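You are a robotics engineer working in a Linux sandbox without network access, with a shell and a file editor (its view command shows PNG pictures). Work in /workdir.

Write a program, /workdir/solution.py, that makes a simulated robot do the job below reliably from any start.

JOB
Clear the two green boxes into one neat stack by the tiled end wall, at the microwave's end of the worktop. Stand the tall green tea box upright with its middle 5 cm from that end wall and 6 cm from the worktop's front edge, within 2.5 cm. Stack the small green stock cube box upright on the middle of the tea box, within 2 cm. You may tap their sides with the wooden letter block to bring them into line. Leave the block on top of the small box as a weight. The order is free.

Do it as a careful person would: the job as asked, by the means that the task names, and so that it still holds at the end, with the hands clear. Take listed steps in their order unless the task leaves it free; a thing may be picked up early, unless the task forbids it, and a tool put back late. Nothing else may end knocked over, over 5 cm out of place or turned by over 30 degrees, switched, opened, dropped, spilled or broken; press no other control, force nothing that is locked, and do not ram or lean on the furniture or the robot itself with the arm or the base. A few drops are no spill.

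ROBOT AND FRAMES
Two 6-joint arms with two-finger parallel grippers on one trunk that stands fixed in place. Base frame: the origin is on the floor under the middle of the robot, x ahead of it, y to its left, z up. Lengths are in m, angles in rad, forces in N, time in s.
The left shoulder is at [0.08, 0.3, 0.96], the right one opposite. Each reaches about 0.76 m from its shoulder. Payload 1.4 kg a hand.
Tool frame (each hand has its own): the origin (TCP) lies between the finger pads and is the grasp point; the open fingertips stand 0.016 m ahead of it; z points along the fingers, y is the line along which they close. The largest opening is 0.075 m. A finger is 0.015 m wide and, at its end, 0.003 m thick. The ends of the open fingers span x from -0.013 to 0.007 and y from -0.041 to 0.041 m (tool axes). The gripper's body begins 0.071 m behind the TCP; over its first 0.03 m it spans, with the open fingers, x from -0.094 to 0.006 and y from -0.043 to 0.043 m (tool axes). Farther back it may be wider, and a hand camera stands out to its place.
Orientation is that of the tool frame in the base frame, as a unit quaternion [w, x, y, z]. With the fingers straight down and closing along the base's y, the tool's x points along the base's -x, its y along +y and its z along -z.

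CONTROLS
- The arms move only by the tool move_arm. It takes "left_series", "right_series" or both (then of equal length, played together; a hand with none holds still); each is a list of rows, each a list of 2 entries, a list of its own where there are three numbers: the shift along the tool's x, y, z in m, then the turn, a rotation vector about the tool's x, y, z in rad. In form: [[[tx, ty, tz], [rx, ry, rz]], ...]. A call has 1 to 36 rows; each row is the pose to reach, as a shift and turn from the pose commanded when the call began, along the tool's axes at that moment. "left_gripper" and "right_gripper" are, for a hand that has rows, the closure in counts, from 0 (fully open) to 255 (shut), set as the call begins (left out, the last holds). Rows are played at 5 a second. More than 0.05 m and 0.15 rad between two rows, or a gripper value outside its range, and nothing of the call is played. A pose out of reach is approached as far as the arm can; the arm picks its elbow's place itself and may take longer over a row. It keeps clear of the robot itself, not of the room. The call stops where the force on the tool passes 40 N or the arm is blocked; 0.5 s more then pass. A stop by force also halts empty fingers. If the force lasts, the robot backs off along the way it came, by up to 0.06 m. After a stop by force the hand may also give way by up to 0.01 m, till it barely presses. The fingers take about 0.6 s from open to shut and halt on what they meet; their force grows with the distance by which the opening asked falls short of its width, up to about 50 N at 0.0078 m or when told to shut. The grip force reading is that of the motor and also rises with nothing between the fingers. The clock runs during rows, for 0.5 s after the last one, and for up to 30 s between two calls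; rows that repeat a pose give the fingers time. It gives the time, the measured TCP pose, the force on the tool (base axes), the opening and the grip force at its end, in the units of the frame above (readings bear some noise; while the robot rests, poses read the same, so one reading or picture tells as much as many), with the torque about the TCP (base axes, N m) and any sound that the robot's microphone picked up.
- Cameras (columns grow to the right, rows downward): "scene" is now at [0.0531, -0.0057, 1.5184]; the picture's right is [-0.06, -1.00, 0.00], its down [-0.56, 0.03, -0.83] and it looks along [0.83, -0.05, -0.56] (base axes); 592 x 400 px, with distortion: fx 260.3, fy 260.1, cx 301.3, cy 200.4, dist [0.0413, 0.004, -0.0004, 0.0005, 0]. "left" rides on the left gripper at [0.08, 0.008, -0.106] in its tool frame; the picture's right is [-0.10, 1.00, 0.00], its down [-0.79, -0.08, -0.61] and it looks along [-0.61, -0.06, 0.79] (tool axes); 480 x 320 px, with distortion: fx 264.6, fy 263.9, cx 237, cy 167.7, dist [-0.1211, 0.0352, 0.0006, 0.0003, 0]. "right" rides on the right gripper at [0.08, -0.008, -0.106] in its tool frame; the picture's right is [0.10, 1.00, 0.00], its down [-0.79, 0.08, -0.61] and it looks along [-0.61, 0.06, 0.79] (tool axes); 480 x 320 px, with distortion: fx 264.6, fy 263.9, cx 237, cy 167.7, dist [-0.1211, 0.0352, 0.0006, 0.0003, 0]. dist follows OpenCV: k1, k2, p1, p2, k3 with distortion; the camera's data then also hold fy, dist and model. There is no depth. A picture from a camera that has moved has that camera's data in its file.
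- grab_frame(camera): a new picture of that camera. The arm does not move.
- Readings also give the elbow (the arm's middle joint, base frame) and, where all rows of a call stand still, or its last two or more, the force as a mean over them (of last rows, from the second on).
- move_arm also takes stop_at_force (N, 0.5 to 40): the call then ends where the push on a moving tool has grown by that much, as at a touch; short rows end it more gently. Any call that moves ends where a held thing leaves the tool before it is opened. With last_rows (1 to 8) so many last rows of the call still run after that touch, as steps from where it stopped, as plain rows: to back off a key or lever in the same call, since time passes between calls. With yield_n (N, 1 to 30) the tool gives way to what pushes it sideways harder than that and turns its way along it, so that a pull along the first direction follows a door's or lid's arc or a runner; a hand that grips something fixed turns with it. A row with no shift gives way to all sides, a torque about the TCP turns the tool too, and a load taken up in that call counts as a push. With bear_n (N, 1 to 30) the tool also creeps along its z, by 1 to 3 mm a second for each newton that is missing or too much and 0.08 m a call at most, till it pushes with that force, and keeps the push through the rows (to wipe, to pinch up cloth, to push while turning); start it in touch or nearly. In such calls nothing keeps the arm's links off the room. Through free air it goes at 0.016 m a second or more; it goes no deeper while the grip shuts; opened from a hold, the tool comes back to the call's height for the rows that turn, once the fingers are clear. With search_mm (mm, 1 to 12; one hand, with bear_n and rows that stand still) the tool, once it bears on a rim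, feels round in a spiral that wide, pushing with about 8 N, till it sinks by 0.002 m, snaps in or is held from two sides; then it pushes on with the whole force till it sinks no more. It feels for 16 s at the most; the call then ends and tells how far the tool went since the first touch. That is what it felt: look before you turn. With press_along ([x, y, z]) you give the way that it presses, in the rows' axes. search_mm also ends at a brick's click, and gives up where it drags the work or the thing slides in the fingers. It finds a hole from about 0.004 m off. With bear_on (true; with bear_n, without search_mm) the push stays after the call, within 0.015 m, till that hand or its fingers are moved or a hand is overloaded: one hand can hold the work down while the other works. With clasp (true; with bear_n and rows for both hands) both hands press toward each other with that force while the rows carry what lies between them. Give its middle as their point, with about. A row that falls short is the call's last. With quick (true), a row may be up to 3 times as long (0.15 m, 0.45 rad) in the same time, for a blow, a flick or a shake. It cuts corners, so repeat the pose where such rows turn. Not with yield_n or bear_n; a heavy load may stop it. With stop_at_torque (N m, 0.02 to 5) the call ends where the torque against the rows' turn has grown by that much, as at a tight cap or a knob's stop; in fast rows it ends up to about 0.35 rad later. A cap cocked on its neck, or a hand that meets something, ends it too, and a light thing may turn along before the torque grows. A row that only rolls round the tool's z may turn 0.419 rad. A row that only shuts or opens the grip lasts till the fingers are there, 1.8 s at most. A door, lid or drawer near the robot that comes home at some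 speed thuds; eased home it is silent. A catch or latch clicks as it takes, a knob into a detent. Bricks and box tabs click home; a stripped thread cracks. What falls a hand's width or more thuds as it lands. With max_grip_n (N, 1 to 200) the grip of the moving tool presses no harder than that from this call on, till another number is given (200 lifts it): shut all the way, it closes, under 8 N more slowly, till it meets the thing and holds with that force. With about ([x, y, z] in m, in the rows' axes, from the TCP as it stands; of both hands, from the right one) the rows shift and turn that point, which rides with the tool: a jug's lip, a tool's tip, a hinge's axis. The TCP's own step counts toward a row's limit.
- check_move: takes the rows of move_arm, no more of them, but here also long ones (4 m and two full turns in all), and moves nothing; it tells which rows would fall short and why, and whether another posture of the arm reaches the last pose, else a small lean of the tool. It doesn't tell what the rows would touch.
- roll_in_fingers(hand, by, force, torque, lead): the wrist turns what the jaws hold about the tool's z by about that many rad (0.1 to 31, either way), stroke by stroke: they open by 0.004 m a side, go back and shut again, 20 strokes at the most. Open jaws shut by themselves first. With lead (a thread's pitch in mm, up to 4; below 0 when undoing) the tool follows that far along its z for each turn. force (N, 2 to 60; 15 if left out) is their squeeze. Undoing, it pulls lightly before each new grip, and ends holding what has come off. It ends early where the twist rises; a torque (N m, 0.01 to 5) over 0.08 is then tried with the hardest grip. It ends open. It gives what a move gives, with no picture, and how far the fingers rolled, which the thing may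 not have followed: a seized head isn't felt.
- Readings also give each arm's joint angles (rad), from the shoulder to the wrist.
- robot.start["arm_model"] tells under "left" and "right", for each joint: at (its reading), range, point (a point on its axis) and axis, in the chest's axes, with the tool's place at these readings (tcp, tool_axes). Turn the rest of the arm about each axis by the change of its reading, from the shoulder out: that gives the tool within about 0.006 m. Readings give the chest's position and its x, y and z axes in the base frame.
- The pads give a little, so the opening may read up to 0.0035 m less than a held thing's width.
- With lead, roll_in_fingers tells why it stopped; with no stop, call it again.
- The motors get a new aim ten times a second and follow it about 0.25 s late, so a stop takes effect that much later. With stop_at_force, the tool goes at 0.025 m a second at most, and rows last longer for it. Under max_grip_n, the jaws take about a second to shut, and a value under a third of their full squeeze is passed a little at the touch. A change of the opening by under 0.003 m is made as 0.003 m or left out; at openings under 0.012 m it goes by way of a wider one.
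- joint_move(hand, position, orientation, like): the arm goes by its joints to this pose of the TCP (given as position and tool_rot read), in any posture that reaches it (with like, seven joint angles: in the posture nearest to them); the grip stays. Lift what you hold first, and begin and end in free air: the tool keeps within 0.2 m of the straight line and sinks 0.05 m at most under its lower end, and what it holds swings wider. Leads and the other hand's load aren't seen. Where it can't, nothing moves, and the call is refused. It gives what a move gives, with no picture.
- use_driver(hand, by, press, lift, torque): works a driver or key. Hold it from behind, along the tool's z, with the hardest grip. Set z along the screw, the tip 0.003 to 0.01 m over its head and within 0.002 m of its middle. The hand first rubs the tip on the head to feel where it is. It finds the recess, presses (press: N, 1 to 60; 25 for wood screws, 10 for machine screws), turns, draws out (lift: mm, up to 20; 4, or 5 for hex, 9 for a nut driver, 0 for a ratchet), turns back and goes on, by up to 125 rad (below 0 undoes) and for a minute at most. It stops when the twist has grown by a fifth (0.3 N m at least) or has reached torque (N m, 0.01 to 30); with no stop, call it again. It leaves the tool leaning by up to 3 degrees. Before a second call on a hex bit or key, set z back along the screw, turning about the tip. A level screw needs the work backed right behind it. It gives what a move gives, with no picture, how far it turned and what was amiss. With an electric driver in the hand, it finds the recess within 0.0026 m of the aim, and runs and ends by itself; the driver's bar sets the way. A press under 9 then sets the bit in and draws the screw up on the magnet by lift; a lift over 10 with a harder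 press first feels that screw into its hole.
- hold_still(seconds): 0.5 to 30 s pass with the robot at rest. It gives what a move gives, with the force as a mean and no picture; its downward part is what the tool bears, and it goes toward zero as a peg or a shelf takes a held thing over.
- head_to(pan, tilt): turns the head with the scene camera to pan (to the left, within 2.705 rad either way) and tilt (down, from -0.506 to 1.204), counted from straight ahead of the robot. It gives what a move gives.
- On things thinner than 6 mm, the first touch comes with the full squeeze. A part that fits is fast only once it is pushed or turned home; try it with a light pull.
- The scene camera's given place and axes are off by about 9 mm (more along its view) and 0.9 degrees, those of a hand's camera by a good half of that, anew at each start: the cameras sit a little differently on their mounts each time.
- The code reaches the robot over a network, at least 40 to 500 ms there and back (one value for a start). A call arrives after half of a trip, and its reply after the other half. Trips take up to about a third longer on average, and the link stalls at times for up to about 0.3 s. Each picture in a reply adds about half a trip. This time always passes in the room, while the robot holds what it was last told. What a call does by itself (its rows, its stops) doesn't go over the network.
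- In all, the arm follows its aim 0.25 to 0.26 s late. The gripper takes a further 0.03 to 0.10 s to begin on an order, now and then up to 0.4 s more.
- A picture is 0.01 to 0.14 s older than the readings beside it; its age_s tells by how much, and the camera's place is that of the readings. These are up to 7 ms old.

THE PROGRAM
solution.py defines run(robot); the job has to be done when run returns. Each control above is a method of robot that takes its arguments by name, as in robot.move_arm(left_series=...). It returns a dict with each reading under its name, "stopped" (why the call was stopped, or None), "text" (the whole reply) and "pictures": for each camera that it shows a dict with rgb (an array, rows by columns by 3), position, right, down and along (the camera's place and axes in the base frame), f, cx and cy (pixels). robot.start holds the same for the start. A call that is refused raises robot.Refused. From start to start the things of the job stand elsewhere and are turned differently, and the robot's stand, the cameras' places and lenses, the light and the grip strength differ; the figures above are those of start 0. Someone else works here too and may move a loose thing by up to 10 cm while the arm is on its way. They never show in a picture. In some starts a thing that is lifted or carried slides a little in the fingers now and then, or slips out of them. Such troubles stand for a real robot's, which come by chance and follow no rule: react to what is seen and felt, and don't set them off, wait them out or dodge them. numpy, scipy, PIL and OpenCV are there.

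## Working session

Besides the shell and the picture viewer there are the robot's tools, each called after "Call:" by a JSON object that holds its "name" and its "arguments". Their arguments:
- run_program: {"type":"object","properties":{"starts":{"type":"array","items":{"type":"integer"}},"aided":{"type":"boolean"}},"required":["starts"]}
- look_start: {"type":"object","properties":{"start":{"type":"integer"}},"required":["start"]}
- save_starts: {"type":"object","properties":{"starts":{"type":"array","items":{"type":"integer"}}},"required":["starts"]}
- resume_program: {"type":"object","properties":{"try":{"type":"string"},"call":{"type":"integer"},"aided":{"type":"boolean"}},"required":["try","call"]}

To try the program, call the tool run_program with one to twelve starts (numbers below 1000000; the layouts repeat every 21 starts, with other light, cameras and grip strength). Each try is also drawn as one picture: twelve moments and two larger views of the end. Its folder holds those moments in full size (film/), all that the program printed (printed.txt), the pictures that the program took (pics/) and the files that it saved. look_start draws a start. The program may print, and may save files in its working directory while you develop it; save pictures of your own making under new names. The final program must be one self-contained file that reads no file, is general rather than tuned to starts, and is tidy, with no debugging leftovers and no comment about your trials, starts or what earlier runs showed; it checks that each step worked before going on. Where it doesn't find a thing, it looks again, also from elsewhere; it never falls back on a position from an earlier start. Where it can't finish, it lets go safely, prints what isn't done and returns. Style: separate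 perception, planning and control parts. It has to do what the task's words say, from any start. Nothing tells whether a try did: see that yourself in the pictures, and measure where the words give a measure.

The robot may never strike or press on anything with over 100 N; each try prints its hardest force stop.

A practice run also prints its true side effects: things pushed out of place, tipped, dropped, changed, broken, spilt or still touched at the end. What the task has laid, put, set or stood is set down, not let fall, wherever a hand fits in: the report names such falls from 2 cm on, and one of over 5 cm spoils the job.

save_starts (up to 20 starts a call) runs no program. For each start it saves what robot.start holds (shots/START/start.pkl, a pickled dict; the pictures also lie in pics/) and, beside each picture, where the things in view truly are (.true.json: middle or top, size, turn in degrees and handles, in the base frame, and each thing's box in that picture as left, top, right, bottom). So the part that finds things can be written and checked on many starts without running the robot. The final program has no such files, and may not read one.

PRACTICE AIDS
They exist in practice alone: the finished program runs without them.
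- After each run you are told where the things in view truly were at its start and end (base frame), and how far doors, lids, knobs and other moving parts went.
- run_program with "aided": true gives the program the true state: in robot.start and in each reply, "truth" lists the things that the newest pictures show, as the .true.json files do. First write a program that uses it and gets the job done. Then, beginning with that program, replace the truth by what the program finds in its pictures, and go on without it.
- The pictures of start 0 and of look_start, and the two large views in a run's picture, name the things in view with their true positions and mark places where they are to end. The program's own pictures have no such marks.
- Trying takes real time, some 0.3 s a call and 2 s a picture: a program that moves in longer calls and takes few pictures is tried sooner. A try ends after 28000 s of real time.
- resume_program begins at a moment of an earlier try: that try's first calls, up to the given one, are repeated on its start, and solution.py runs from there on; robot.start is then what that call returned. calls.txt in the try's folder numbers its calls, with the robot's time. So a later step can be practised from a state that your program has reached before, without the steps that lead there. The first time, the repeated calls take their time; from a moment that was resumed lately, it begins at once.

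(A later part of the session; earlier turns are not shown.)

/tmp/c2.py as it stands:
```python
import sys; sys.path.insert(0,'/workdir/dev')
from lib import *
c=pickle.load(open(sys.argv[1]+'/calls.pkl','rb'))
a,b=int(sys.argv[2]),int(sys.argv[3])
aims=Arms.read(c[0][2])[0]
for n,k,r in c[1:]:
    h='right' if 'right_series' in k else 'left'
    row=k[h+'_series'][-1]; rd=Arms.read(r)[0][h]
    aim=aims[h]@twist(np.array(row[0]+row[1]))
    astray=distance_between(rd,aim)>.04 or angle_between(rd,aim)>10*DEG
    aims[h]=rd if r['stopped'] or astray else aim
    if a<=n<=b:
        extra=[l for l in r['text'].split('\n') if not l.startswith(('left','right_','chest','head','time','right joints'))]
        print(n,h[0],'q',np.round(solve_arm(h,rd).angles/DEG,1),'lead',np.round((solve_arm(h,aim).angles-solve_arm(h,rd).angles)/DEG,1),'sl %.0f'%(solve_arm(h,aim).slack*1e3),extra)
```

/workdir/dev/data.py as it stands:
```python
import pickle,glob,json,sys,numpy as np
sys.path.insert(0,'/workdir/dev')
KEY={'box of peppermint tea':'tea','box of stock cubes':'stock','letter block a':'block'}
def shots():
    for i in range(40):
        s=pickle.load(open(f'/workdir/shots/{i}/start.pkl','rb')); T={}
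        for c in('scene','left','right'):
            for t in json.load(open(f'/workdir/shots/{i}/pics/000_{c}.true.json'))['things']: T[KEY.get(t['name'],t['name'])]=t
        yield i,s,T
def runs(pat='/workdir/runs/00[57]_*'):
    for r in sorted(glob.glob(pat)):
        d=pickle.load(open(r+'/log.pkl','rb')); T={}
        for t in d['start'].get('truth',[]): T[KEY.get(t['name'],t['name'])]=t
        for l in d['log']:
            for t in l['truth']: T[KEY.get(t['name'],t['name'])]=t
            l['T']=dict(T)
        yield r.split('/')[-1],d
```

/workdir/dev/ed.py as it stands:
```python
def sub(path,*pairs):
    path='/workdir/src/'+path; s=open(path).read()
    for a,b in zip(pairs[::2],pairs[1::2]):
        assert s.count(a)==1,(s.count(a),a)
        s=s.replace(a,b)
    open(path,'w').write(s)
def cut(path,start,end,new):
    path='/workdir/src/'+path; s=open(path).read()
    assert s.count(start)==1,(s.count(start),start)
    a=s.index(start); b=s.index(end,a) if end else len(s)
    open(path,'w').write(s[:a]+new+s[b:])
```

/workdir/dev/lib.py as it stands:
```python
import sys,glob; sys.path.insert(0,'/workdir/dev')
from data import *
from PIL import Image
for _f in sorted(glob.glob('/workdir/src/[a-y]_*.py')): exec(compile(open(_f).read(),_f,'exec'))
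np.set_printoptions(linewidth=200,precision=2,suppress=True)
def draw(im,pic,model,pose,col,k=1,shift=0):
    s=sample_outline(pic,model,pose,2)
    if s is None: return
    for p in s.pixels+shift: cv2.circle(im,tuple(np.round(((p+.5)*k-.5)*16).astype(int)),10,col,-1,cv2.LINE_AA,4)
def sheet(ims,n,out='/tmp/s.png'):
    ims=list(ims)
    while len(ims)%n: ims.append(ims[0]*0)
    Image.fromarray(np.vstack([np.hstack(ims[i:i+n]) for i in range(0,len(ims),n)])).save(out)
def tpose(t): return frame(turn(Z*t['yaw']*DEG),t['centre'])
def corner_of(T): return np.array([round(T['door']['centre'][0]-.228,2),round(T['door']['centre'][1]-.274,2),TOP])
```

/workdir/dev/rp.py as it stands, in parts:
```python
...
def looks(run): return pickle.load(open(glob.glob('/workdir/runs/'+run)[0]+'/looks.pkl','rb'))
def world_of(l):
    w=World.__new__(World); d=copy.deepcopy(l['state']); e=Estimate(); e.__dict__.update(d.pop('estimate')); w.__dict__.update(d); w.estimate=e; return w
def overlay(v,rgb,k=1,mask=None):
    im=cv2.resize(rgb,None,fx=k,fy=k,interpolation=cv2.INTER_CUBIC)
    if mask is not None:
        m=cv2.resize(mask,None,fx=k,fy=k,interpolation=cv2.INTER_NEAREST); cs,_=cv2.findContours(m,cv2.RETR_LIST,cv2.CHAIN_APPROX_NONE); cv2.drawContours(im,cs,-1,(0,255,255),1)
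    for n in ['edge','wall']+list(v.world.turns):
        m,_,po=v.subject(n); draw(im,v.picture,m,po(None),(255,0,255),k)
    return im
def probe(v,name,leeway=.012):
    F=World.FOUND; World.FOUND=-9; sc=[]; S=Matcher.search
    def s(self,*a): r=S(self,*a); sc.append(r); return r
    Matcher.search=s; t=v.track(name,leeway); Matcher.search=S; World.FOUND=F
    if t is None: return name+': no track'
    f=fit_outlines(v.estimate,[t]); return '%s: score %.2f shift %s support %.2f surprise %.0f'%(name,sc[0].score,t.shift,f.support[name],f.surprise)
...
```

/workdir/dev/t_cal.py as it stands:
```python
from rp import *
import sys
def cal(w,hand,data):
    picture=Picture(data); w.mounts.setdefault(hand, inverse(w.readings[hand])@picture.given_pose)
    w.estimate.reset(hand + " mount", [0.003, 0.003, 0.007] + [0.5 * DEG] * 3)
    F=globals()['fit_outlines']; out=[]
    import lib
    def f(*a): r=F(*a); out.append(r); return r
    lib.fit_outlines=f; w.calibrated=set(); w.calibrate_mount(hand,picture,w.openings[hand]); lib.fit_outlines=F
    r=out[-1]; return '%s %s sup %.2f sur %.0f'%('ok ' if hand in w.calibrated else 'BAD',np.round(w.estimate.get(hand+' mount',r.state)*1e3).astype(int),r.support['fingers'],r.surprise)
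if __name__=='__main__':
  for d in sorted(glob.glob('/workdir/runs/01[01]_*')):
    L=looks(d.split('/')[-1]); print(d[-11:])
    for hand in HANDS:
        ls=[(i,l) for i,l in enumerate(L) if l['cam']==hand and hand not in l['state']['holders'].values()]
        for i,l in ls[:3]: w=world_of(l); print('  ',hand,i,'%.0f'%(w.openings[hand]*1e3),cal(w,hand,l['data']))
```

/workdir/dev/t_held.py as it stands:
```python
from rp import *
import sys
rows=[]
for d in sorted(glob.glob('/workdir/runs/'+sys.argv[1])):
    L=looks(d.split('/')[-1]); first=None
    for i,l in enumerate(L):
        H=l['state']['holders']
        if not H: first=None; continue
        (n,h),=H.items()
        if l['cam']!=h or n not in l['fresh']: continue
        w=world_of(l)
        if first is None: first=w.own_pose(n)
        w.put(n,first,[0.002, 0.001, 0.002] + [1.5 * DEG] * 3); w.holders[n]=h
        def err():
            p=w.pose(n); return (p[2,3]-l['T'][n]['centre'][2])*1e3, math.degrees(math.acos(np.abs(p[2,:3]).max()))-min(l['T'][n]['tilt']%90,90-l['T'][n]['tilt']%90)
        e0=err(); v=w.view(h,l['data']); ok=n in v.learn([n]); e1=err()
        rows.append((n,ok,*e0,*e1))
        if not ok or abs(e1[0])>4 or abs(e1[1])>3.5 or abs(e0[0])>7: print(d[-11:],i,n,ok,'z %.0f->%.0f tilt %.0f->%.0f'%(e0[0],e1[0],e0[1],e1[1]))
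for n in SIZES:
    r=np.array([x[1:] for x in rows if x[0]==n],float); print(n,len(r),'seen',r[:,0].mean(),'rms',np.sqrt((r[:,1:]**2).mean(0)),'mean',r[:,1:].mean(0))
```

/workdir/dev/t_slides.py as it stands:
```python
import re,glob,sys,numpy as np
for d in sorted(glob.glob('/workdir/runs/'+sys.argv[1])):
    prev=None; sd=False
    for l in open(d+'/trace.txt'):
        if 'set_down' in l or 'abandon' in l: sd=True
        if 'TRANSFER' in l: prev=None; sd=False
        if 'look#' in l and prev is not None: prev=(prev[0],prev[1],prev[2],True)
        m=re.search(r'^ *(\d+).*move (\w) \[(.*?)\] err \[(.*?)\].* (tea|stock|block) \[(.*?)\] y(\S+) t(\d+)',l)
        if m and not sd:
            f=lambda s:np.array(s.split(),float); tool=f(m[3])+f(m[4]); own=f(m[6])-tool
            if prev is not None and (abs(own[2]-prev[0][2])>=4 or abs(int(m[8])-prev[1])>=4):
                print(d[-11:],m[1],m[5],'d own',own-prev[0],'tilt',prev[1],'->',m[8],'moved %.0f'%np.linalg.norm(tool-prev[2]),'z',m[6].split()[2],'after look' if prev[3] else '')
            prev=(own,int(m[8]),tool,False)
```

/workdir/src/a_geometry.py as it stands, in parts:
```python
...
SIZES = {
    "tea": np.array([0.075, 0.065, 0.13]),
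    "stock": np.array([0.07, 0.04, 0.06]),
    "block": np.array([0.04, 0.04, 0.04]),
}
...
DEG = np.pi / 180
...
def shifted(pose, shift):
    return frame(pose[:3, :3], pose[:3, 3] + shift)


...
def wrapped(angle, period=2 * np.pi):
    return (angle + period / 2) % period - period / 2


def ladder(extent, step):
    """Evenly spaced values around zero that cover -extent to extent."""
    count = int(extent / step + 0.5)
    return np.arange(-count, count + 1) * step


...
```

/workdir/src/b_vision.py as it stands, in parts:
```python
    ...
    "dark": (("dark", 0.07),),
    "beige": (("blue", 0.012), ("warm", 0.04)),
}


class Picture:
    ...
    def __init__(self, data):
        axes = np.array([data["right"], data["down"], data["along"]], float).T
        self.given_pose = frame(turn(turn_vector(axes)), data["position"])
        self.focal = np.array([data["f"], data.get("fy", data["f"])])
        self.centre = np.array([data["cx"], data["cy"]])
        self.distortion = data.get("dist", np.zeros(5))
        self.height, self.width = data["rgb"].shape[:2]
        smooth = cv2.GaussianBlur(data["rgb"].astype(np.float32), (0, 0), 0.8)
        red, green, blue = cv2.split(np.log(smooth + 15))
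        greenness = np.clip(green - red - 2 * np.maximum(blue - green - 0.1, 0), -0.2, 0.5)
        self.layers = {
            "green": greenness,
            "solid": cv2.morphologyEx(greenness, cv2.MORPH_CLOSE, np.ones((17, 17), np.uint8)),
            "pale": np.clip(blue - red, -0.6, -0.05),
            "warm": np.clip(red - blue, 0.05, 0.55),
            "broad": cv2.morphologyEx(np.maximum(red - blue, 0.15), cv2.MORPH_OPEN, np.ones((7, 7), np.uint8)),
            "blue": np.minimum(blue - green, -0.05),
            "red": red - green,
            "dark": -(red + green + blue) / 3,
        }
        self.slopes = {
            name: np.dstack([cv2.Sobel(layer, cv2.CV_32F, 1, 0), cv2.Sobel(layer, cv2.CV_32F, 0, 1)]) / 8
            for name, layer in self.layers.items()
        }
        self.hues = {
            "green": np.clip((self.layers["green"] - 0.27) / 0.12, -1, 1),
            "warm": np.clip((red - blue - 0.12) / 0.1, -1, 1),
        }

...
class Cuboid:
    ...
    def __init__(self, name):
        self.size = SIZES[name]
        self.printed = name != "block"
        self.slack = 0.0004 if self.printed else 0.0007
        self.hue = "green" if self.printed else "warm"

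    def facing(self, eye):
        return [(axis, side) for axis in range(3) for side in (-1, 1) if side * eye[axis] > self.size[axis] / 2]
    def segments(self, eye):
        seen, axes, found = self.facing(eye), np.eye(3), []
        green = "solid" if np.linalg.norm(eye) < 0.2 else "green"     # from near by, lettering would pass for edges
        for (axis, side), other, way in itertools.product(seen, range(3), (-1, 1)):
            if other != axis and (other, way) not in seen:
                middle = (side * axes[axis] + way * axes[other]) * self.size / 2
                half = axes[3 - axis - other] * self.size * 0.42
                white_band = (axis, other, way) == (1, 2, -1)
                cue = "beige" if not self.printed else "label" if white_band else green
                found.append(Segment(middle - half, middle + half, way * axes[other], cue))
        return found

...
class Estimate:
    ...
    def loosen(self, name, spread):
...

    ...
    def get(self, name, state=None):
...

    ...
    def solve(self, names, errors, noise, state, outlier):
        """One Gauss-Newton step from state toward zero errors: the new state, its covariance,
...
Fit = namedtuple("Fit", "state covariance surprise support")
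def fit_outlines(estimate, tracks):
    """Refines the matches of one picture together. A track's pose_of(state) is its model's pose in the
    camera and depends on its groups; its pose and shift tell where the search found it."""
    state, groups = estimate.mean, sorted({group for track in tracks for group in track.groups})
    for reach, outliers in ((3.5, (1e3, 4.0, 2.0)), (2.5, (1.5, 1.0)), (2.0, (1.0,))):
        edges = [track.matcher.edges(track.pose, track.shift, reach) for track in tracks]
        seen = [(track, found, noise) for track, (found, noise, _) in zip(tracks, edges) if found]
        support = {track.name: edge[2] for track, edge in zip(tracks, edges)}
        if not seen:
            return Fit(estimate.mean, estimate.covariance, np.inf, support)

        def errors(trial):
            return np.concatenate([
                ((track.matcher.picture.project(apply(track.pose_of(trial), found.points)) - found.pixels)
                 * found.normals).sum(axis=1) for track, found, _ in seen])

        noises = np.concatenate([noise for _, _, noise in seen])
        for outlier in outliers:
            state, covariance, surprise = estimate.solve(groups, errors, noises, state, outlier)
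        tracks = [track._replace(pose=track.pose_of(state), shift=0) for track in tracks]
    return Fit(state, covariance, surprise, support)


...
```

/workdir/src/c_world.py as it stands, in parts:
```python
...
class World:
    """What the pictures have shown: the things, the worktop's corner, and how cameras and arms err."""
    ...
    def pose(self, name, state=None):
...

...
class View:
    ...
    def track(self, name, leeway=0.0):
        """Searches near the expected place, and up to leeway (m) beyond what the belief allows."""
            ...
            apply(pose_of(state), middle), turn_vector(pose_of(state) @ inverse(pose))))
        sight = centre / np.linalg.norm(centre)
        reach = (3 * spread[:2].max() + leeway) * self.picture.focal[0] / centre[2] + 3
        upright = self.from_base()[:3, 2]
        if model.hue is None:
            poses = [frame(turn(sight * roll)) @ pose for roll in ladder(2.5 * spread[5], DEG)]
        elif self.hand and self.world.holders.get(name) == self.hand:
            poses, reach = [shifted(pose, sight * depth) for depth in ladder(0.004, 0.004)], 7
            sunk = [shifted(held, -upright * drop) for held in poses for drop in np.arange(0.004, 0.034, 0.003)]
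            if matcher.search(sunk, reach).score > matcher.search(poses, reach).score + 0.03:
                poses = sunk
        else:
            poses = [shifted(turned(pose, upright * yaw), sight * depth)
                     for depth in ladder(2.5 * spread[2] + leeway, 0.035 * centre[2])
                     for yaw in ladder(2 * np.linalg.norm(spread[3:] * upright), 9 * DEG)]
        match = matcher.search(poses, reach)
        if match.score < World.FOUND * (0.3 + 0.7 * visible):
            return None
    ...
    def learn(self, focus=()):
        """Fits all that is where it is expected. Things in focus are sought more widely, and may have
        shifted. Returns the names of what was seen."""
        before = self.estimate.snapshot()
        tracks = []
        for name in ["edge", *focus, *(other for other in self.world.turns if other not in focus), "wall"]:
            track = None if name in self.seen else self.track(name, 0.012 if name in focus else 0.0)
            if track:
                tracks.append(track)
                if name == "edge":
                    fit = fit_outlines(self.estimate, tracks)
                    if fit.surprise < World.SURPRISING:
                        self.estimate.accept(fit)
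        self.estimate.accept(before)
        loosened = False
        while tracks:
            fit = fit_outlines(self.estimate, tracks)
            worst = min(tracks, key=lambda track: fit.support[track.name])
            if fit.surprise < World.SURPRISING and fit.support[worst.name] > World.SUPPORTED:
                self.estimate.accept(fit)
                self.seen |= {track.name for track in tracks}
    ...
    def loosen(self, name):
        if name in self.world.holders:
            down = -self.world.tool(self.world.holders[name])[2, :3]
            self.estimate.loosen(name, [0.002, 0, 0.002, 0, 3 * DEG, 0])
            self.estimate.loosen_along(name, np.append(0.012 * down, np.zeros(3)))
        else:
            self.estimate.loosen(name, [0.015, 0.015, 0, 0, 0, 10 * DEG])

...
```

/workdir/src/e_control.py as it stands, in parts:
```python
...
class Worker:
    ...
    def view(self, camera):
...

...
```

View /tmp/s.png

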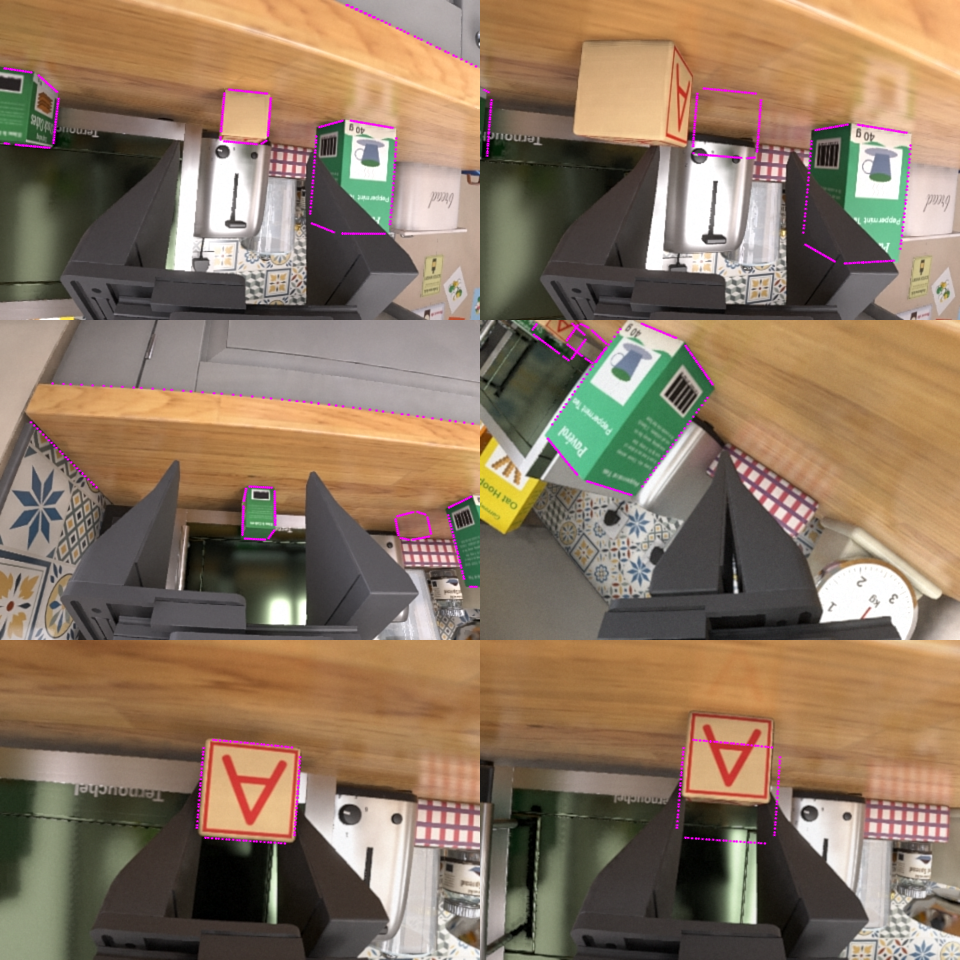

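```bash
cd /workdir; awk '$1>=147 && $1<=156' runs/012_start1/trace.txt | cut -c1-190; python /tmp/c2.py runs/012_start1 147 154 | cut -c1-130; grep -B6 "slid" runs/012_start10/trace.txt | cut -c1-170 | head -24; cd dev; cat > /tmp/v.py <<'E'
import sys; sys.path.insert(0,'/workdir/dev')
from rp import *
from t_cal import cal
L=looks('012_start7')
for i,l in enumerate(L[:27]):
    if l['cam']=='left':
        w=world_of(l); print(i,w.calibrated,w.estimate.get('left mount')*1e3,w.estimate.get('left joints')/DEG, cal(world_of(l),'left',l['data']))
l=L[25]; w=world_of(l); v=w.view('left',l['data']); print(probe(v,'tea'),probe(v,'block'),probe(v,'edge'))
t=v.track('tea',.012); f=fit_outlines(w.estimate,[t]); print([ (g,w.estimate.get(g,f.state)*1e3) for g in v.groups])
E
python /tmp/v.py
```

```text
147 188.7     grip r 0 ->39.4 14.0
147 188.7  set_down
148 190.1     move r [590 -182 933] err [7 2 19] [1 -3 -0] lead [-8 0 -24] F [0 -0 4] block [607 -189 930] y90 t0
149 191.5     move r [590 -182 933] err [7 1 18] [1 -3 -0] lead [0 0 0] F [-6 -1 4] block [607 -189 930] y90 t0
150 192.9     move r [590 -182 933] err [8 2 17] [1 -3 -0] lead [-10 -2 -22] F [-6 -1 8] block [608 -189 930] y90 t0
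151 194.3     move r [590 -182 933] err [9 0 16] [1 -3 -0] lead [-18 -3 -35] F [-8 -2 9] block [609 -189 930] y90 t0
152 195.3 SETBACK stopped in row 1 (right hand): the force on the tool passed its limit at 51 N (the readings are from after the stop); the commanded pose is now the measured one | te[585 -4
152 195.3  withdraw
153 198.5     move r [518 -182 958] err [-2 2 -3] [0 1 1] lead [1 1 8] F [4 1 0]
154 201.0     move r [310 -330 960] err [0 -5 3] [-1 0 -1] lead [-3 4 -4] F [2 0 1]
154 201.0  survey
155 201.0   look#51 scene ['tea', 'stock', 'block'] -> block,edge,stock,tea | cor[-2 7] te[-0 4 0] 2 st[-1 6 0] 2 bl[-1 8 0] 0
155 201.0 TRANSFER block right az0 p70 to [581 -480 1120] m2 | te[585 -482 975] y165 t0 st[582 -486 1070] y166 t0 bl[609 -189 930] y90 t0
156 203.1     grip r 75 ->75.0 0.2
147 r q [ 14.8  26.4  90.8  10.8 -11.7   8.7] lead [ 0.2 -0.6  0.2 -0.5 -0.5  0.4] sl 113 []
148 r q [ 15.   26.5  93.6   4.6 -12.5   8.6] lead [0.1 1.7 0.5 1.6 0.3 0. ] sl 122 []
149 r q [ 14.9  26.5  93.6   4.6 -12.4   8.5] lead [ 0.1  2.6  0.6  3.3  0.3 -0.2] sl 122 []
150 r q [ 14.9  27.   92.8   5.3 -12.4   8.5] lead [-0.   1.2  0.9  1.8  0.2 -0.1] sl 120 []
151 r q [ 14.8  27.1  93.    4.8 -12.3   8.2] lead [0.1 1.7 1.5 3.3 0.3 0.1] sl 123 []
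152 r q [ 15.   28.9  93.1   6.4 -12.7   8.3] lead [-0.1 -0.   1.4  1.8  0.6 -0.1] sl 123 ['stops so far: 1, the hardest at 51 N',
153 r q [ 18.1  12.3 108.8   8.8 -14.2  10.2] lead [ 0.2 -1.1  0.9 -1.7 -0.5  0.5] sl 136 ['stops so far: 1, the hardest at 51 N']
154 r q [-16.9 -34.  140.5  31.6  17.8 -22.2] lead [ 0.2 -1.3  1.6 -0.7  0.6  0.4] sl 68 ['stops so far: 1, the hardest at 51 N']
203 276.9   look#69 right ['block'] -> block | cor[-4 5] te[-11 3 0] 4 st[-9 1 0] 2 bl[-7 2 0] -0
204 281.3     grip r 0 ->39.6 16.1
205 282.5     move r [583 -144 953] err [-4 -2 -7] [-1 1 -0] lead [7 -1 19] F [-1 -0 -3] block [586 -149 937] y1 t1
206 283.5     move r [583 -144 953] err [1 -0 3] [-0 -0 -0] lead [6 -1 17] F [-1 1 -2] block [591 -147 948] y1 t0
207 283.5   look#70 right ['block'] ->  | cor[-4 5] te[-11 3 0] 4 st[-9 1 0] 2 bl*[-7 3 1] -0
208 283.5   look#71 right ['block'] ->  | cor[-4 5] te[-11 3 0] 4 st[-9 1 0] 2 bl*[-7 3 1] -0
208 283.5 SETBACK the letter block has slid in the fingers | te[585 -477 975] y-16 t0 st[578 -473 1070] y168 t0 bl[591 -147 948] y1 t0
--
229 313.7   look#77 right ['block'] -> block | cor[-4 5] te[-11 3 0] 4 st[-10 2 0] 3 bl[-8 2 0] 0
230 318.1     grip r 0 ->39.6 15.8
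231 319.2     move r [584 -145 953] err [-4 -2 -7] [-1 1 0] lead [6 -0 18] F [-0 -0 -4] block [587 -150 938] y1 t2
232 320.4     move r [584 -145 953] err [-1 -1 -0] [-0 1 0] lead [7 1 18] F [0 0 -3] block [589 -149 944] y1 t0
233 320.4   look#78 right ['block'] ->  | cor[-4 5] te[-11 3 0] 4 st[-10 2 0] 3 bl*[-7 3 2] 0
234 320.4   look#79 right ['block'] ->  | cor[-4 5] te[-11 3 0] 4 st[-10 2 0] 3 bl*[-7 3 1] 0
234 320.4 SETBACK the letter block has slid in the fingers | te[585 -477 975] y-16 t0 st[578 -473 1070] y168 t0 bl[589 -149 945] y1 t0
--
253 346.5   look#85 right ['block'] -> block | cor[-5 5] te[-11 3 0] 4 st[-10 2 0] 3 bl[-8 2 0] 0
254 350.9     grip r 0 ->39.6 16.3
255 352.2     move r [583 -146 954] err [-5 -3 -7] [-1 1 -0] lead [8 -2 20] F [1 0 -3] block [585 -151 937] y1 t2
256 353.4     move r [583 -146 954] err [0 -1 1] [0 0 0] lead [7 -0 18] F [0 0 -3] block [590 -149 945] y1 t0
257 353.4   look#86 right ['block'] ->  | cor[-5 5] te[-11 3 0] 4 st[-10 2 0] 3 bl*[-7 2 2] 0
258 353.4   look#87 right ['block'] ->  | cor[-5 5] te[-11 3 0] 4 st[-10 2 0] 3 bl*[-7 2 2] 0
258 353.4 SETBACK the letter block has slid in the fingers | te[585 -477 975] y-16 t0 st[578 -473 1070] y168 t0 bl[590 -149 945] y1 t0
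0 set() [0. 0. 0. 0. 0. 0.] [0. 0. 0. 0. 0. 0.] BAD [-5  1 13  3 -8 -9] sup 0.63 sur 8
2 {'right'} [0. 0. 0. 0. 0. 0.] [0. 0. 0. 0. 0. 0.] ok  [-4  3  7  8 -5  6] sup 0.95 sur 6
25 {'right', 'left'} [-4.36  2.58  7.46  8.34 -5.41  6.  ] [0. 0. 0. 0. 0. 0.] BAD [-5  2 -3 -1 -3  1] sup 0.68 sur 4
tea: score 0.77 shift [-22   2] support 1.00 surprise 8 block: score 0.84 shift [10 16] support 0.80 surprise 4 edge: no track
[('left joints', array([  1.73,  26.27, -11.39,   2.91, -30.13, -50.7 ])), ('left fixed', array([-1.02,  0.26,  1.08, -2.  ,  3.34, -4.87])), ('left wander', array([-1.02,  0.26,  1.08, -1.39,  2.32, -3.38])), ('left mount', array([-4.65,  2.67,  7.53,  9.25, -3.36,  5.41]))]
```

```bash
cd /workdir; grep "look#" runs/012_start10/trace.txt | awk '$1>=60 && $1<=200 || $1>290' | sed 's/look#//; s/  */ /g' | cut -c1-150 | awk 'NR%2==1' | head -30; cd dev; cat > /tmp/v.py <<'E'
import sys; sys.path.insert(0,'/workdir/dev')
from rp import *
ims=[]
for run,i in (('012_start10',69),('012_start10',70)):
    l=looks(run)[i]; w=world_of(l); v=w.view(l['cam'],l['data']); print(probe(v,'block'))
    ims.append(overlay(v,l['data']['rgb'].copy(),1))
sheet(ims,2)
E
python /tmp/v.py
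```

```text
 64 92.0 22 right ['block'] -> block,stock,tea | cor[-3 8] te[-6 4 0] -1 st[-4 3 -0] -1 bl[-5 3 0] -0
 69 100.6 24 left ['tea'] -> block,stock,tea | cor[-3 7] te[-6 3 0] -1 st[-4 2 -0] -1 bl[-5 3 0] 3
 77 108.9 26 left ['tea'] -> block,stock,tea | cor[-3 7] te[-6 3 0] -1 st[-4 2 -0] -1 bl[-5 3 0] 3
 81 113.2 28 left ['tea'] -> block,tea | cor[-3 7] te[-6 3 0] -1 st[-4 2 -0] -1 bl[-5 3 0] 3
 87 120.3 30 left ['tea'] -> block,tea | cor[-3 7] te*[-6 3 1] 0 st[-4 2 -0] -1 bl[-5 3 0] 3
 95 134.2 32 scene ['stock', 'block', 'tea'] -> block,edge,stock,tea | cor[-3 8] te[-6 3 0] -0 st[-4 2 -0] -0 bl[-4 4 0] 3
102 144.8 34 right ['tea'] -> block,tea | cor[-3 7] te[-6 3 0] -0 st[-3 2 -0] -0 bl[-4 3 0] 3
106 149.1 36 right ['tea'] -> block,tea | cor[-3 8] te[-6 3 0] 0 st[-4 2 -0] -0 bl[-4 3 0] 3
112 160.4 38 right ['tea'] -> tea | cor[-3 8] te*[-3 -3 3] -0 st[-4 2 -0] -0 bl[-4 3 0] 3
117 164.8 40 right ['tea'] -> tea | cor[-4 6] te*[-7 1 -1] -0 st[-5 1 -0] -0 bl[-6 3 0] 3
123 173.7 42 right ['tea'] -> stock,tea,wall | cor[-4 5] te[-10 3 -0] 5 st[-5 0 -0] -0 bl[-6 2 0] 3
128 181.4 44 right ['stock'] -> block,stock | cor[-4 5] te[-10 2 0] 4 st[-5 1 -0] -0 bl[-6 2 0] 3
133 186.7 46 right ['stock'] -> block,stock | cor[-4 5] te[-10 2 0] 4 st[-5 1 -0] -0 bl[-7 2 0] 3
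141 198.0 48 right ['stock'] -> block,stock | cor[-4 5] te[-10 2 0] 4 st*[-5 2 -1] 0 bl[-7 3 0] 3
149 207.8 50 right ['stock'] -> stock | cor[-4 5] te[-10 2 0] 4 st*[-6 2 -1] -0 bl[-7 2 0] 3
153 211.6 52 scene ['stock', 'tea'] -> block,edge,tea | cor[-4 5] te[-10 2 0] 4 st*[-5 -1 3] -0 bl[-7 3 0] 3
156 213.6 54 scene ['stock', 'tea'] -> block,edge,tea | cor[-4 5] te[-10 2 0] 5 st*[-5 -1 3] -0 bl[-7 3 0] 3
165 227.1 56 scene ['block', 'tea', 'stock'] -> block,edge,stock,tea | cor[-4 5] te[-11 3 0] 4 st[-9 1 0] 2 bl[-7 2 0] 2
171 236.3 58 right ['block'] -> block | cor[-4 5] te[-11 3 0] 4 st[-9 1 0] 2 bl[-7 2 0] 2
175 239.6 60 right ['block'] -> block | cor[-4 5] te[-11 3 0] 4 st[-9 1 0] 2 bl[-7 2 0] 2
182 249.7 62 right ['block'] -> block | cor[-4 5] te[-11 3 0] 4 st[-9 1 0] 2 bl*[-7 2 1] -1
191 261.6 64 right ['block'] -> block,edge | cor[-4 5] te[-11 3 0] 4 st[-9 1 0] 2 bl[-4 3 0] -0
196 269.9 66 right ['block'] -> block,edge | cor[-4 5] te[-11 3 0] 4 st[-9 1 0] 2 bl[-7 2 0] -0
291 397.8 96 right ['block'] -> block,tea | cor[-5 5] te[-11 4 0] 4 st[-10 2 0] 3 bl*[-6 1 -0] 0
297 406.2 98 right ['block'] -> block | cor[-5 5] te[-11 4 0] 4 st[-10 2 0] 3 bl*[-4 2 0] 0
304 412.9 100 right ['block'] -> block | cor[-5 5] te[-12 4 1] 4 st[-10 3 0] 4 bl*[-5 -0 -1] 0
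311 422.4 102 right ['block'] -> block | cor[-5 5] te[-12 4 1] 4 st[-10 3 0] 4 bl[-4 -2 0] 1
block: score 0.85 shift [ 0 -2] support 0.88 surprise 0
block: score 0.50 shift [0 0] support 0.52 surprise 0
```

View /tmp/s.png

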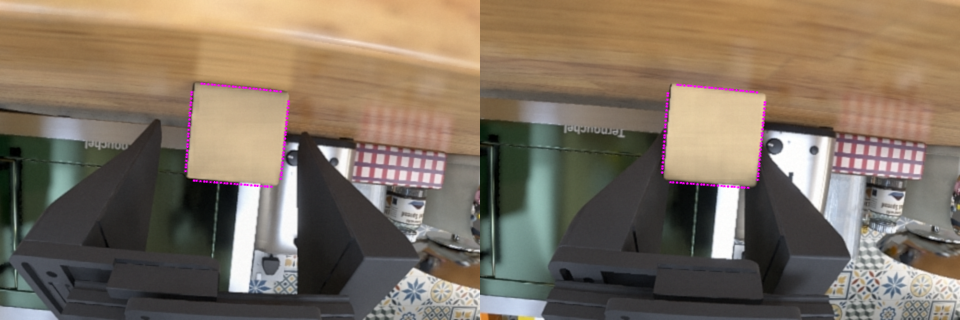

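```bash
cd /workdir; for d in runs/012_*; do awk '/set_down/{f=1;printf "\n";next} /grip|SETB/{f=0} f&&/move/{match($0,/err \[[^]]*\]/);e=substr($0,RSTART+5,RLENGTH-6);split(e,a," ");match($0,/lead \[[^]]*\]/);l=substr($0,RSTART+6,RLENGTH-7);split(l,b," ");match($0,/(tea|stock|block) \[[^]]*\]/);t=substr($0,RSTART,RLENGTH-1);n=split(t,c," ");printf "%s e%s l%s z%s t%s | ",c[1],a[3],b[3],c[n],$NF}' $d/trace.txt; done | grep -v '^$'
```

```text
stock e5 l0 z940 tt1 | stock e4 l-8 z940 tt0 | 
block e8 l-2 z935 tt16 | block e7 l-11 z935 tt16 | 
tea e7 l-13 z976 tt1 | tea e6 l-20 z975 tt1 | 
stock e4 l5 z1070 tt0 | stock e3 l-2 z1070 tt0 | 
block e19 l-24 z930 tt0 | block e18 l0 z930 tt0 | block e17 l-22 z930 tt0 | block e16 l-35 z930 tt0 | 
block e5 l10 z1120 tt1 | block e4 l2 z1120 tt1 | 
stock e4 l2 z940 tt1 | stock e4 l-1 z941 tt1 | 
block e4 l-12 z931 tt4 | block e5 l-11 z931 tt4 | 
tea e4 l-4 z975 tt0 | tea e4 l-8 z975 tt0 | 
tea e1 l-7 z975 tt0 | 
stock e6 l0 z1070 tt1 | stock e5 l-6 z1070 tt0 | stock e5 l-11 z1070 tt0 | 
block e4 l-8 z930 tt0 | block e4 l-10 z930 tt0 | 
block e4 l-10 z930 tt0 | block e3 l-11 z930 tt0 | 
block e4 l-8 z930 tt1 | block e3 l-10 z930 tt0 | 
block e4 l-9 z930 tt0 | block e4 l-10 z930 tt0 | 
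block e3 l3 z1120 tt0 | block e2 l-4 z1120 tt0 | 
stock e5 l-13 z940 tt1 | stock e4 l-18 z940 tt1 | 
block e5 l-8 z930 tt1 | block e5 l-13 z930 tt0 | 
tea e4 l-2 z975 tt1 | tea e3 l-7 z976 tt1 | 
tea e2 l-8 z975 tt0 | tea e2 l-9 z975 tt0 | 
stock e2 l7 z1070 tt0 | stock e2 l5 z1070 tt0 | 
block e6 l-8 z932 tt0 | block e3 l-11 z930 tt0 | block e3 l-14 z930 tt0 | 
block e4 l3 z1120 tt1 | block e3 l-3 z1120 tt1 | 
stock e4 l3 z940 tt0 | stock e4 l-3 z940 tt0 | 
block e4 l-3 z930 tt0 | block e3 l-4 z930 tt0 | 
tea e3 l-6 z976 tt1 | tea e3 l-10 z976 tt1 | 
tea e4 l-12 z976 tt1 | tea e4 l-15 z975 tt1 | 
stock e4 l4 z1070 tt0 | stock e4 l-5 z1070 tt0 | 
block e5 l-5 z931 tt1 | block e3 l-7 z930 tt0 | block e3 l-10 z930 tt0 | 
block e4 l3 z1120 tt1 | block e3 l1 z1120 tt0 | 
stock e3 l2 z940 tt1 | stock e2 l-2 z940 tt0 | 
tea e4 l-9 z976 tt1 | tea e3 l-12 z975 tt1 | 
tea e4 l-10 z975 tt1 | tea e4 l-11 z975 tt1 | 
stock e3 l3 z1070 tt1 | stock e2 l-3 z1070 tt1 | 
stock e23 l-24 z940 tt0 | stock e22 l0 z940 tt0 | stock e21 l-27 z940 tt0 | stock e20 l0 z940 tt0 | 
block e5 l-9 z930 tt1 | block e4 l-12 z930 tt1 | 
stock e4 l-5 z940 tt0 | stock e4 l-8 z940 tt0 | 
block e4 l-17 z930 tt0 | block e4 l-18 z930 tt0 | 
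tea e4 l-11 z975 tt0 | tea e4 l-13 z975 tt0 | 
tea e3 l-9 z975 tt1 | tea e3 l-12 z975 tt1 | 
stock e5 l1 z1070 tt1 | stock e5 l-9 z1070 tt0 | 
block e4 l-6 z930 tt0 | block e4 l-9 z930 tt1 | 
block e6 l2 z1120 tt0 | block e5 l-5 z1120 tt0 | 
stock e3 l-5 z940 tt1 | stock e3 l-8 z940 tt0 | 
block e2 l-10 z930 tt1 | 
tea e4 l-9 z975 tt0 | tea e4 l-14 z975 tt1 | 
tea e2 l-7 z975 tt1 | tea e2 l-9 z975 tt1 | 
stock e4 l1 z1070 tt0 | stock e3 l-5 z1070 tt0 | 
block e5 l2 z1120 tt1 | block e4 l-3 z1120 tt0 | block e2 l-9 z1120 tt0 | block e1 l-8 z1120 tt0 | 
```

```bash
cd /workdir; python dev/t_slides.py '012_*'; grep -B14 -m1 "err \[[-0-9 ]* 23\]" runs/012_start7/trace.txt | cut -c1-170; grep -B10 -m1 "t16" runs/012_start1/trace.txt | cut -c1-170;  cd dev; python t_held.py '012_*'
```

```text
/012_start1 46 block d own [ -2.   1. -14.] tilt 1 -> 17 moved 97 z 935 after look
/012_start1 80 tea d own [-1. -3. -6.] tilt 1 -> 1 moved 6 z 983 
/012_start1 85 tea d own [8. 4. 4.] tilt 0 -> 1 moved 5 z 985 after look
/012_start1 144 block d own [ 11.   0. -17.] tilt 0 -> 1 moved 89 z 930 after look
012_start10 57 block d own [0. 1. 0.] tilt 1 -> 5 moved 65 z 945 after look
012_start10 114 tea d own [ 3. -3.  5.] tilt 1 -> 1 moved 2 z 989 after look
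012_start10 150 stock d own [ 1.  4. -4.] tilt 1 -> 1 moved 133 z 1090 after look
/012_start5 120 tea d own [ 2. -3.  4.] tilt 2 -> 3 moved 3 z 994 after look
/012_start7 33 stock d own [  0.   0. -17.] tilt 1 -> 1 moved 9 z 941 after look
 24  32.2   look#9 right ['stock'] -> block,stock | cor[8 -11] te[7 -3 0] 1 st[8 -7 -0] -0 bl[9 -3 0] 12
 25  34.4     move r [574 -280 958] err [1 -0 2] [0 -0 0] lead [1 -2 -2] F [-8 -0 -2]
 26  34.4   look#10 right ['stock'] -> block,stock | cor[8 -11] te[7 -2 0] 1 st[8 -7 0] -0 bl[9 -2 0] 13
 27  36.6     move r [603 -281 950] err [-0 0 3] [0 -0 0] lead [2 -2 -4] F [-5 1 0]
 28  36.6   look#11 right ['stock'] -> block,stock | cor[8 -10] te[8 -2 0] 1 st[9 -6 0] -0 bl[10 -2 0] 12
 29  41.5     grip r 0 ->39.1 11.0
 30  43.2     move r [603 -283 968] err [-4 -1 -5] [-0 1 -0] lead [5 -1 16] F [-0 1 -4] stock [599 -278 943] y-180 t0
 31  44.4     move r [603 -283 968] err [-1 -1 1] [-0 0 -0] lead [6 -1 16] F [0 -0 -2] stock [602 -278 949] y-180 t1
 32  44.4   look#12 right ['stock'] -> stock | cor[8 -10] te[8 -2 0] 1 st*[8 -6 0] -0 bl[10 -2 0] 12
 33  46.6     move r [603 -283 975] err [-2 -1 3] [-0 0 -0] lead [3 0 1] F [-3 0 -1] stock [601 -278 941] y180 t1
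 34  48.6     move r [678 -304 975] err [-1 -2 4] [-0 -0 -0] lead [1 -3 -5] F [-10 0 -2] stock [678 -298 940] y180 t0
 35  48.6   look#13 right ['stock'] -> stock | cor[8 -10] te[8 -2 0] 1 st*[8 -8 21] -0 bl[10 -2 0] 12
 35  48.6  line_up
 35  48.6  set_down
 36  51.0     move r [678 -305 954] err [9 -0 23] [-0 -4 0] lead [-9 -2 -24] F [-2 1 3] stock [687 -298 940] y180 t0
 41  54.5     move r [582 -161 937] err [0 -2 -1] [-1 0 -0] lead [-2 0 -2] F [0 0 -0]
 42  54.5   look#14 right ['block'] -> block,edge | cor[-2 9] te[-0 10 0] -2 st[2 8 -0] 1 bl[-1 8 0] -1
 43  58.9     grip r 0 ->39.6 16.2
 44  60.0     move r [581 -160 950] err [0 -2 -2] [-1 1 -0] lead [1 1 13] F [-1 -1 -4] block [582 -170 944] y60 t1
 45  60.0   look#15 right ['block'] -> block,stock | cor[-2 9] te[-0 10 0] -2 st[2 8 -0] 1 bl*[1 8 0] 0
 46  62.9     move r [677 -162 950] err [1 -4 3] [-1 -0 -1] lead [1 -1 -4] F [-7 -1 -1] block [677 -173 935] y89 t17
 47  62.9   look#16 right ['block'] -> block,stock | cor[-1 9] te[0 10 0] -2 st[2 9 -0] 1 bl*[1 12 -0] 0
 48  64.3     move r [677 -162 966] err [1 -2 0] [-0 0 -1] lead [0 -1 -2] F [-15 -4 -4] block [678 -176 948] y89 t17
 48  64.3  line_up
 48  64.3  set_down
 49  65.7     move r [678 -164 946] err [3 0 8] [0 -1 -0] lead [-2 -2 -2] F [8 2 2] block [680 -176 935] y89 t16
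/012_start1 16 block True z 13->-0 tilt -16->-16
/012_start1 25 tea True z 2->4 tilt -0->-0
/012_start1 49 block True z 17->5 tilt -1->-1
/012_start1 50 block False z 17->17 tilt -1->-1
012_start10 21 block True z 2->-0 tilt -4->-5
012_start10 51 stock True z 6->6 tilt 1->0
012_start10 53 stock True z 7->7 tilt -1->-1
012_start10 70 block False z 1->1 tilt 0->0
012_start10 71 block False z 1->1 tilt 0->0
012_start10 78 block False z 2->2 tilt 1->1
012_start10 79 block False z 1->1 tilt 1->1
012_start10 86 block False z 2->2 tilt 0->0
012_start10 87 block False z 2->2 tilt 0->0
012_start10 96 block False z -1->-0 tilt 1->1
/012_start7 12 stock True z 7->0 tilt -1->-0
/012_start7 13 stock True z 27->2 tilt 1->1
tea 37 seen 1.0 rms [1.92 0.44 1.54 0.49] mean [ 0.97 -0.19  0.44 -0.19]
stock 52 seen 1.0 rms [4.19 0.58 1.62 0.54] mean [ 1.4   0.04  0.38 -0.08]
block 61 seen 0.8688524590163934 rms [3.76 2.16 2.51 2.16] mean [ 1.44 -0.3   0.68 -0.26]
```

```bash
cd /workdir/dev; cat > t_looks.py <<'E'
"""Replays every recorded learn() on a focus; reports misses and changes of error."""
from rp import *
import sys,multiprocessing as mp
def one(d):
    L=looks(d.split('/')[-1]); out=[]
    for i,l in enumerate(L):
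        if not l['acts'] or not l['acts'][0][1] or len(sys.argv)>2 and not eval(sys.argv[2]): continue
        w=world_of(l); focus=l['acts'][0][1]
        if not w.corner_found or not all(map(w.knows,focus)): continue
        def errs():
            r={}
            for n in focus:
                if n in l['fresh']:
                    p=w.pose(n); r[n]=np.append((p[:3,3]-l['T'][n]['centre'])*1e3,wrapped(math.atan2(p[1,0],p[0,0])/DEG-l['T'][n]['yaw'],90))
            return r
        e0=errs(); seen=w.view(l['cam'],l['data']).learn(focus); e1=errs()
        for n in e0: out.append((d[-11:],i,l['cam'],n,n in w.holders,n in seen,n in l['acts'][0][2],e0[n],e1[n]))
    return out
if __name__=='__main__':
    R=sum(mp.Pool(2).map(one,sorted(glob.glob('/workdir/runs/'+sys.argv[1]))),[])
    for r in R:
        there=np.linalg.norm(r[7][:3])<18; worse=np.linalg.norm(r[8][:3])-np.linalg.norm(r[7][:3])>5 or abs(r[8][3])-abs(r[7][3])>4
        if (there and not r[5] and (r[2]!='scene' or not r[4])) or worse or (r[5] and np.linalg.norm(r[8][:3])>16): print(*r[:7],r[7].round(),r[8].round())
    for cam in (0,1):
      for n in SIZES:
        for held in (0,1):
            S=[r for r in R if r[3]==n and r[4]==held and (r[2]=='scene')==cam and np.linalg.norm(r[7][:3])<30]
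            if S: print('scene' if cam else 'hand',n,'held' if held else '',len(S),'seen %.2f (was %.2f)'%(np.mean([r[5] for r in S]),np.mean([r[6] for r in S])),np.sqrt(np.mean([r[8]**2 for r in S],0)))
E
python - <<'E'
from ed import *
sub('b_vision.py','''    "beige": (("blue", 0.012), ("warm", 0.04)),
''','''    "beige": (("blue", 0.012), ("warm", 0.04)),
    "plain": (("blue", 0.012), ("warm", 0.04), ("light", 0.04)),
''','''            "dark": -(red + green + blue) / 3,
''','''            "dark": -(red + green + blue) / 3,
            "light": (red + green + blue) / 3,
''','''        green = "solid" if np.linalg.norm(eye) < 0.2 else "green"     # from near by, lettering would pass for edges
''','''        usual = self.cues[int(np.linalg.norm(eye) < 0.2)]
''','''                white_band = (axis, other, way) == (1, 2, -1)
                cue = "beige" if not self.printed else "label" if white_band else green
''','''                cue = "label" if self.printed and (axis, other, way) == (1, 2, -1) else usual
''','''        self.hue = "green" if self.printed else "warm"
''','''        self.hue = "green" if self.printed else "warm"
        self.cues = ("green", "solid") if self.printed else ("beige", "plain")      # from afar, from near by
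''','''    state, groups = estimate.mean, sorted({group for track in tracks for group in track.groups})
''','''    state, groups, surprises = estimate.mean, sorted({group for track in tracks for group in track.groups}), []
''','''            state, covariance, surprise = estimate.solve(groups, errors, noises, state, outlier)
''','''            state, covariance, surprise = estimate.solve(groups, errors, noises, state, outlier)
            surprises.append(surprise)
''','return Fit(state, covariance, surprise, support)','return Fit(state, covariance, max(surprises[1], surprises[-1]), support)')
sub('c_world.py','''                if name == "edge":
                    fit = fit_outlines(self.estimate, tracks)
                    if fit.surprise < World.SURPRISING:
''','''                if name == "edge" or self.hand and name in focus:
                    fit = fit_outlines(self.estimate, [track])
                    if fit.surprise < World.SURPRISING:
''','''            sunk = [shifted(held, -upright * drop) for held in poses for drop in np.arange(0.004, 0.034, 0.003)]
''','''            sunk = [shifted(pose, sight * depth - upright * drop)
                    for depth in ladder(0.012, 0.004) for drop in np.arange(0.004, 0.034, 0.003)]
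''','self.estimate.loosen(name, [0.002, 0, 0.002, 0, 3 * DEG, 0])','self.estimate.loosen(name, [0.004, 0, 0.004, 0, 4 * DEG, 0])')
E
time python t_looks.py '012_*'
```

```text
/012_start1 55 right block False True True [-1.  8.  0.  0.] [11.  8.  0. -3.]
/012_start1 56 right block False False False [-1.  8.  0.  0.] [-1.  8.  0.  0.]
012_start10 3 scene stock False True True [-9. 19. -0.  1.] [-8. 16. -0.  1.]
012_start11 17 right block False True True [ 6.  3. -0. -1.] [ 7.  0. -0. -8.]
012_start17 85 scene stock False False False [ 5. -4.  0.  2.] [ 4. -4. -0.  2.]
/012_start7 27 left tea False True True [ 6. -0. -0. -0.] [-23.  -4.  -0.  -4.]
/012_start7 29 left tea False True True [ 5. -1. -0.  0.] [-23.  -6.  -0.  -5.]
/012_start7 31 left tea False True True [ 5. -1. -0.  0.] [-22.  -6.   0.  -5.]
/012_start7 33 left tea False True True [ 4. -1.  0.  0.] [-22.  -8.   0.  -5.]
/012_start7 35 left tea False True True [ 4. -1.  0.  0.] [-21. -11.   0.  -5.]
/012_start7 37 left tea False True True [ 4. -1.  0.  0.] [-21. -12.   0.  -5.]
/012_start7 39 left tea False True True [ 3. -1.  0.  0.] [-20. -13.   0.  -5.]
/012_start7 41 left tea False True True [ 3. -1.  0.  0.] [-19. -14.   0.  -5.]
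/012_start7 43 left tea False True True [ 3. -1.  0.  0.] [-21. -13.   0.  -6.]
/012_start7 45 left tea False True True [ 3. -2.  0.  0.] [-18. -13.   0.  -5.]
/012_start7 47 left tea False True True [ 2. -2.  0.  0.] [-21. -13.   0.  -6.]
/012_start7 49 left tea False True True [ 2. -2.  0.  0.] [-21. -13.   0.  -7.]
/012_start7 51 left tea False True True [ 2. -2.  0.  0.] [-21. -14.   0.  -7.]
/012_start7 53 left tea False True True [ 2. -2.  0.  0.] [-22. -13.   0.  -8.]
/012_start7 55 left tea False True True [ 1. -2.  0.  0.] [-21. -14.   0.  -9.]
/012_start7 57 left tea False True True [ 1. -2.  0.  0.] [-21. -13.   0.  -9.]
/012_start7 59 left tea False True True [ 1. -2.  0.  0.] [-21. -14.   0.  -8.]
/012_start7 61 left tea False True True [ 1. -2.  0.  0.] [-21. -15.   0.  -9.]
/012_start7 63 left tea False True True [ 1. -2.  0.  0.] [-20. -14.   0.  -9.]
/012_start7 65 left tea False True True [ 1. -2.  0.  0.] [-21. -15.   0.  -8.]
/012_start7 67 left tea False True True [ 0. -2.  0.  0.] [-22. -14.   0.  -9.]
/012_start7 69 left tea False True True [ 0. -2.  0.  1.] [-21. -14.   0.  -9.]
/012_start7 71 left tea False True True [ 0. -2.  0.  0.] [-20. -15.   0.  -9.]
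/012_start7 73 left tea False True True [ 0. -2.  0.  0.] [-21. -14.   0.  -9.]
/012_start7 75 left tea False True True [-0. -3.  0.  0.] [-20. -14.   0.  -9.]
/012_start7 77 left tea False True True [-0. -3.  0.  0.] [-20. -14.   0.  -9.]
/012_start7 79 left tea False True True [-1. -3.  0.  0.] [-20. -14.   0.  -9.]
/012_start8 69 right block False True True [ 2. -1. -0.  0.] [15.  1. -0. -2.]
/012_start8 70 right block False False True [ 2. -1. -0.  1.] [ 2. -1. -0.  1.]
/012_start9 19 right block False False True [-4. -0.  0.  9.] [-4. -0.  0.  9.]
hand tea  112 seen 1.00 (was 1.00) [10.91  6.93  0.25  3.79]
hand tea held 37 seen 1.00 (was 1.00) [4.08 4.83 2.24 0.67]
hand stock  84 seen 1.00 (was 1.00) [5.41 4.56 0.23 0.92]
hand stock held 52 seen 0.98 (was 1.00) [4.64 4.64 3.   0.56]
hand block  112 seen 0.97 (was 0.99) [6.26 3.67 0.2  3.32]
hand block held 61 seen 1.00 (was 0.87) [6.27 4.31 1.15 0.76]
scene tea  128 seen 1.00 (was 1.00) [4.83 4.07 0.39 1.82]
scene tea held 16 seen 1.00 (was 1.00) [4.39 5.12 1.86 0.53]
scene stock  112 seen 0.99 (was 0.99) [5.99 4.63 0.18 1.72]
scene stock held 15 seen 0.33 (was 0.33) [3.69 4.53 1.5  0.81]
scene block  80 seen 1.00 (was 1.00) [5.16 3.77 0.2  2.05]
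scene block held 12 seen 0.42 (was 0.50) [5.24 4.05 1.12 1.  ]
real	1m36.278s
user	2m53.109s
sys	0m6.337s
```

```bash
cd /workdir/dev; cat > /tmp/v.py <<'E'
import sys; sys.path.insert(0,'/workdir/dev')
from rp import *
import lib
def verbose(run,i):
    l=looks(run)[i]; w=world_of(l); v=w.view(l['cam'],l['data']); a=overlay(v,l['data']['rgb'].copy(),1)
    F=lib.fit_outlines
    def f(e,t): r=F(e,t); print('  fit',[(x.name,x.shift) for x in t],'sur %.0f'%r.surprise,{k:round(s,2) for k,s in r.support.items()}); return r
    lib.fit_outlines=f; print(run,i,v.learn(l['acts'][0][1])); lib.fit_outlines=F
    return [a,overlay(v,l['data']['rgb'].copy(),1)]
if __name__=='__main__':
    A=sys.argv[1:]; sheet(sum([verbose(A[k],int(A[k+1])) for k in range(0,len(A),2)],[]),2)
E
cp /tmp/v.py vb.py; python vb.py 012_start7 25 012_start8 69 012_start11 17
```

```text
  fit [('tea', array([-22,   2]))] sur 9 {'tea': np.float64(1.0)}
  fit [('tea', array([-22,   2])), ('block', array([2, 3]))] sur 13 {'tea': np.float64(1.0), 'block': np.float64(0.62)}
012_start7 25 {'tea', 'block'}
  fit [('edge', array([2, 1]))] sur 0 {'edge': np.float64(1.0)}
  fit [('block', array([3, 3]))] sur 35 {'block': np.float64(0.69)}
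  fit [('edge', array([2, 1])), ('block', array([3, 3]))] sur 28 {'edge': 0, 'block': np.float64(0.79)}
  fit [('block', array([3, 3]))] sur 30 {'block': np.float64(0.69)}
  fit [('block', array([3, 3]))] sur 16 {'block': np.float64(1.0)}
012_start8 69 {'block'}
  fit [('edge', array([1, 0]))] sur 0 {'edge': np.float64(1.0)}
  fit [('block', array([-2, -5]))] sur 21 {'block': np.float64(0.73)}
  fit [('edge', array([1, 0])), ('block', array([-2, -5])), ('tea', array([3, 2])), ('stock', array([3, 3]))] sur 23 {'edge': np.float64(1.0), 'block': np.float64(0.84), 'tea': np.float64(1.0), 'stock': np.float64(1.0)}
012_start11 17 {'stock', 'edge', 'tea', 'block'}
```

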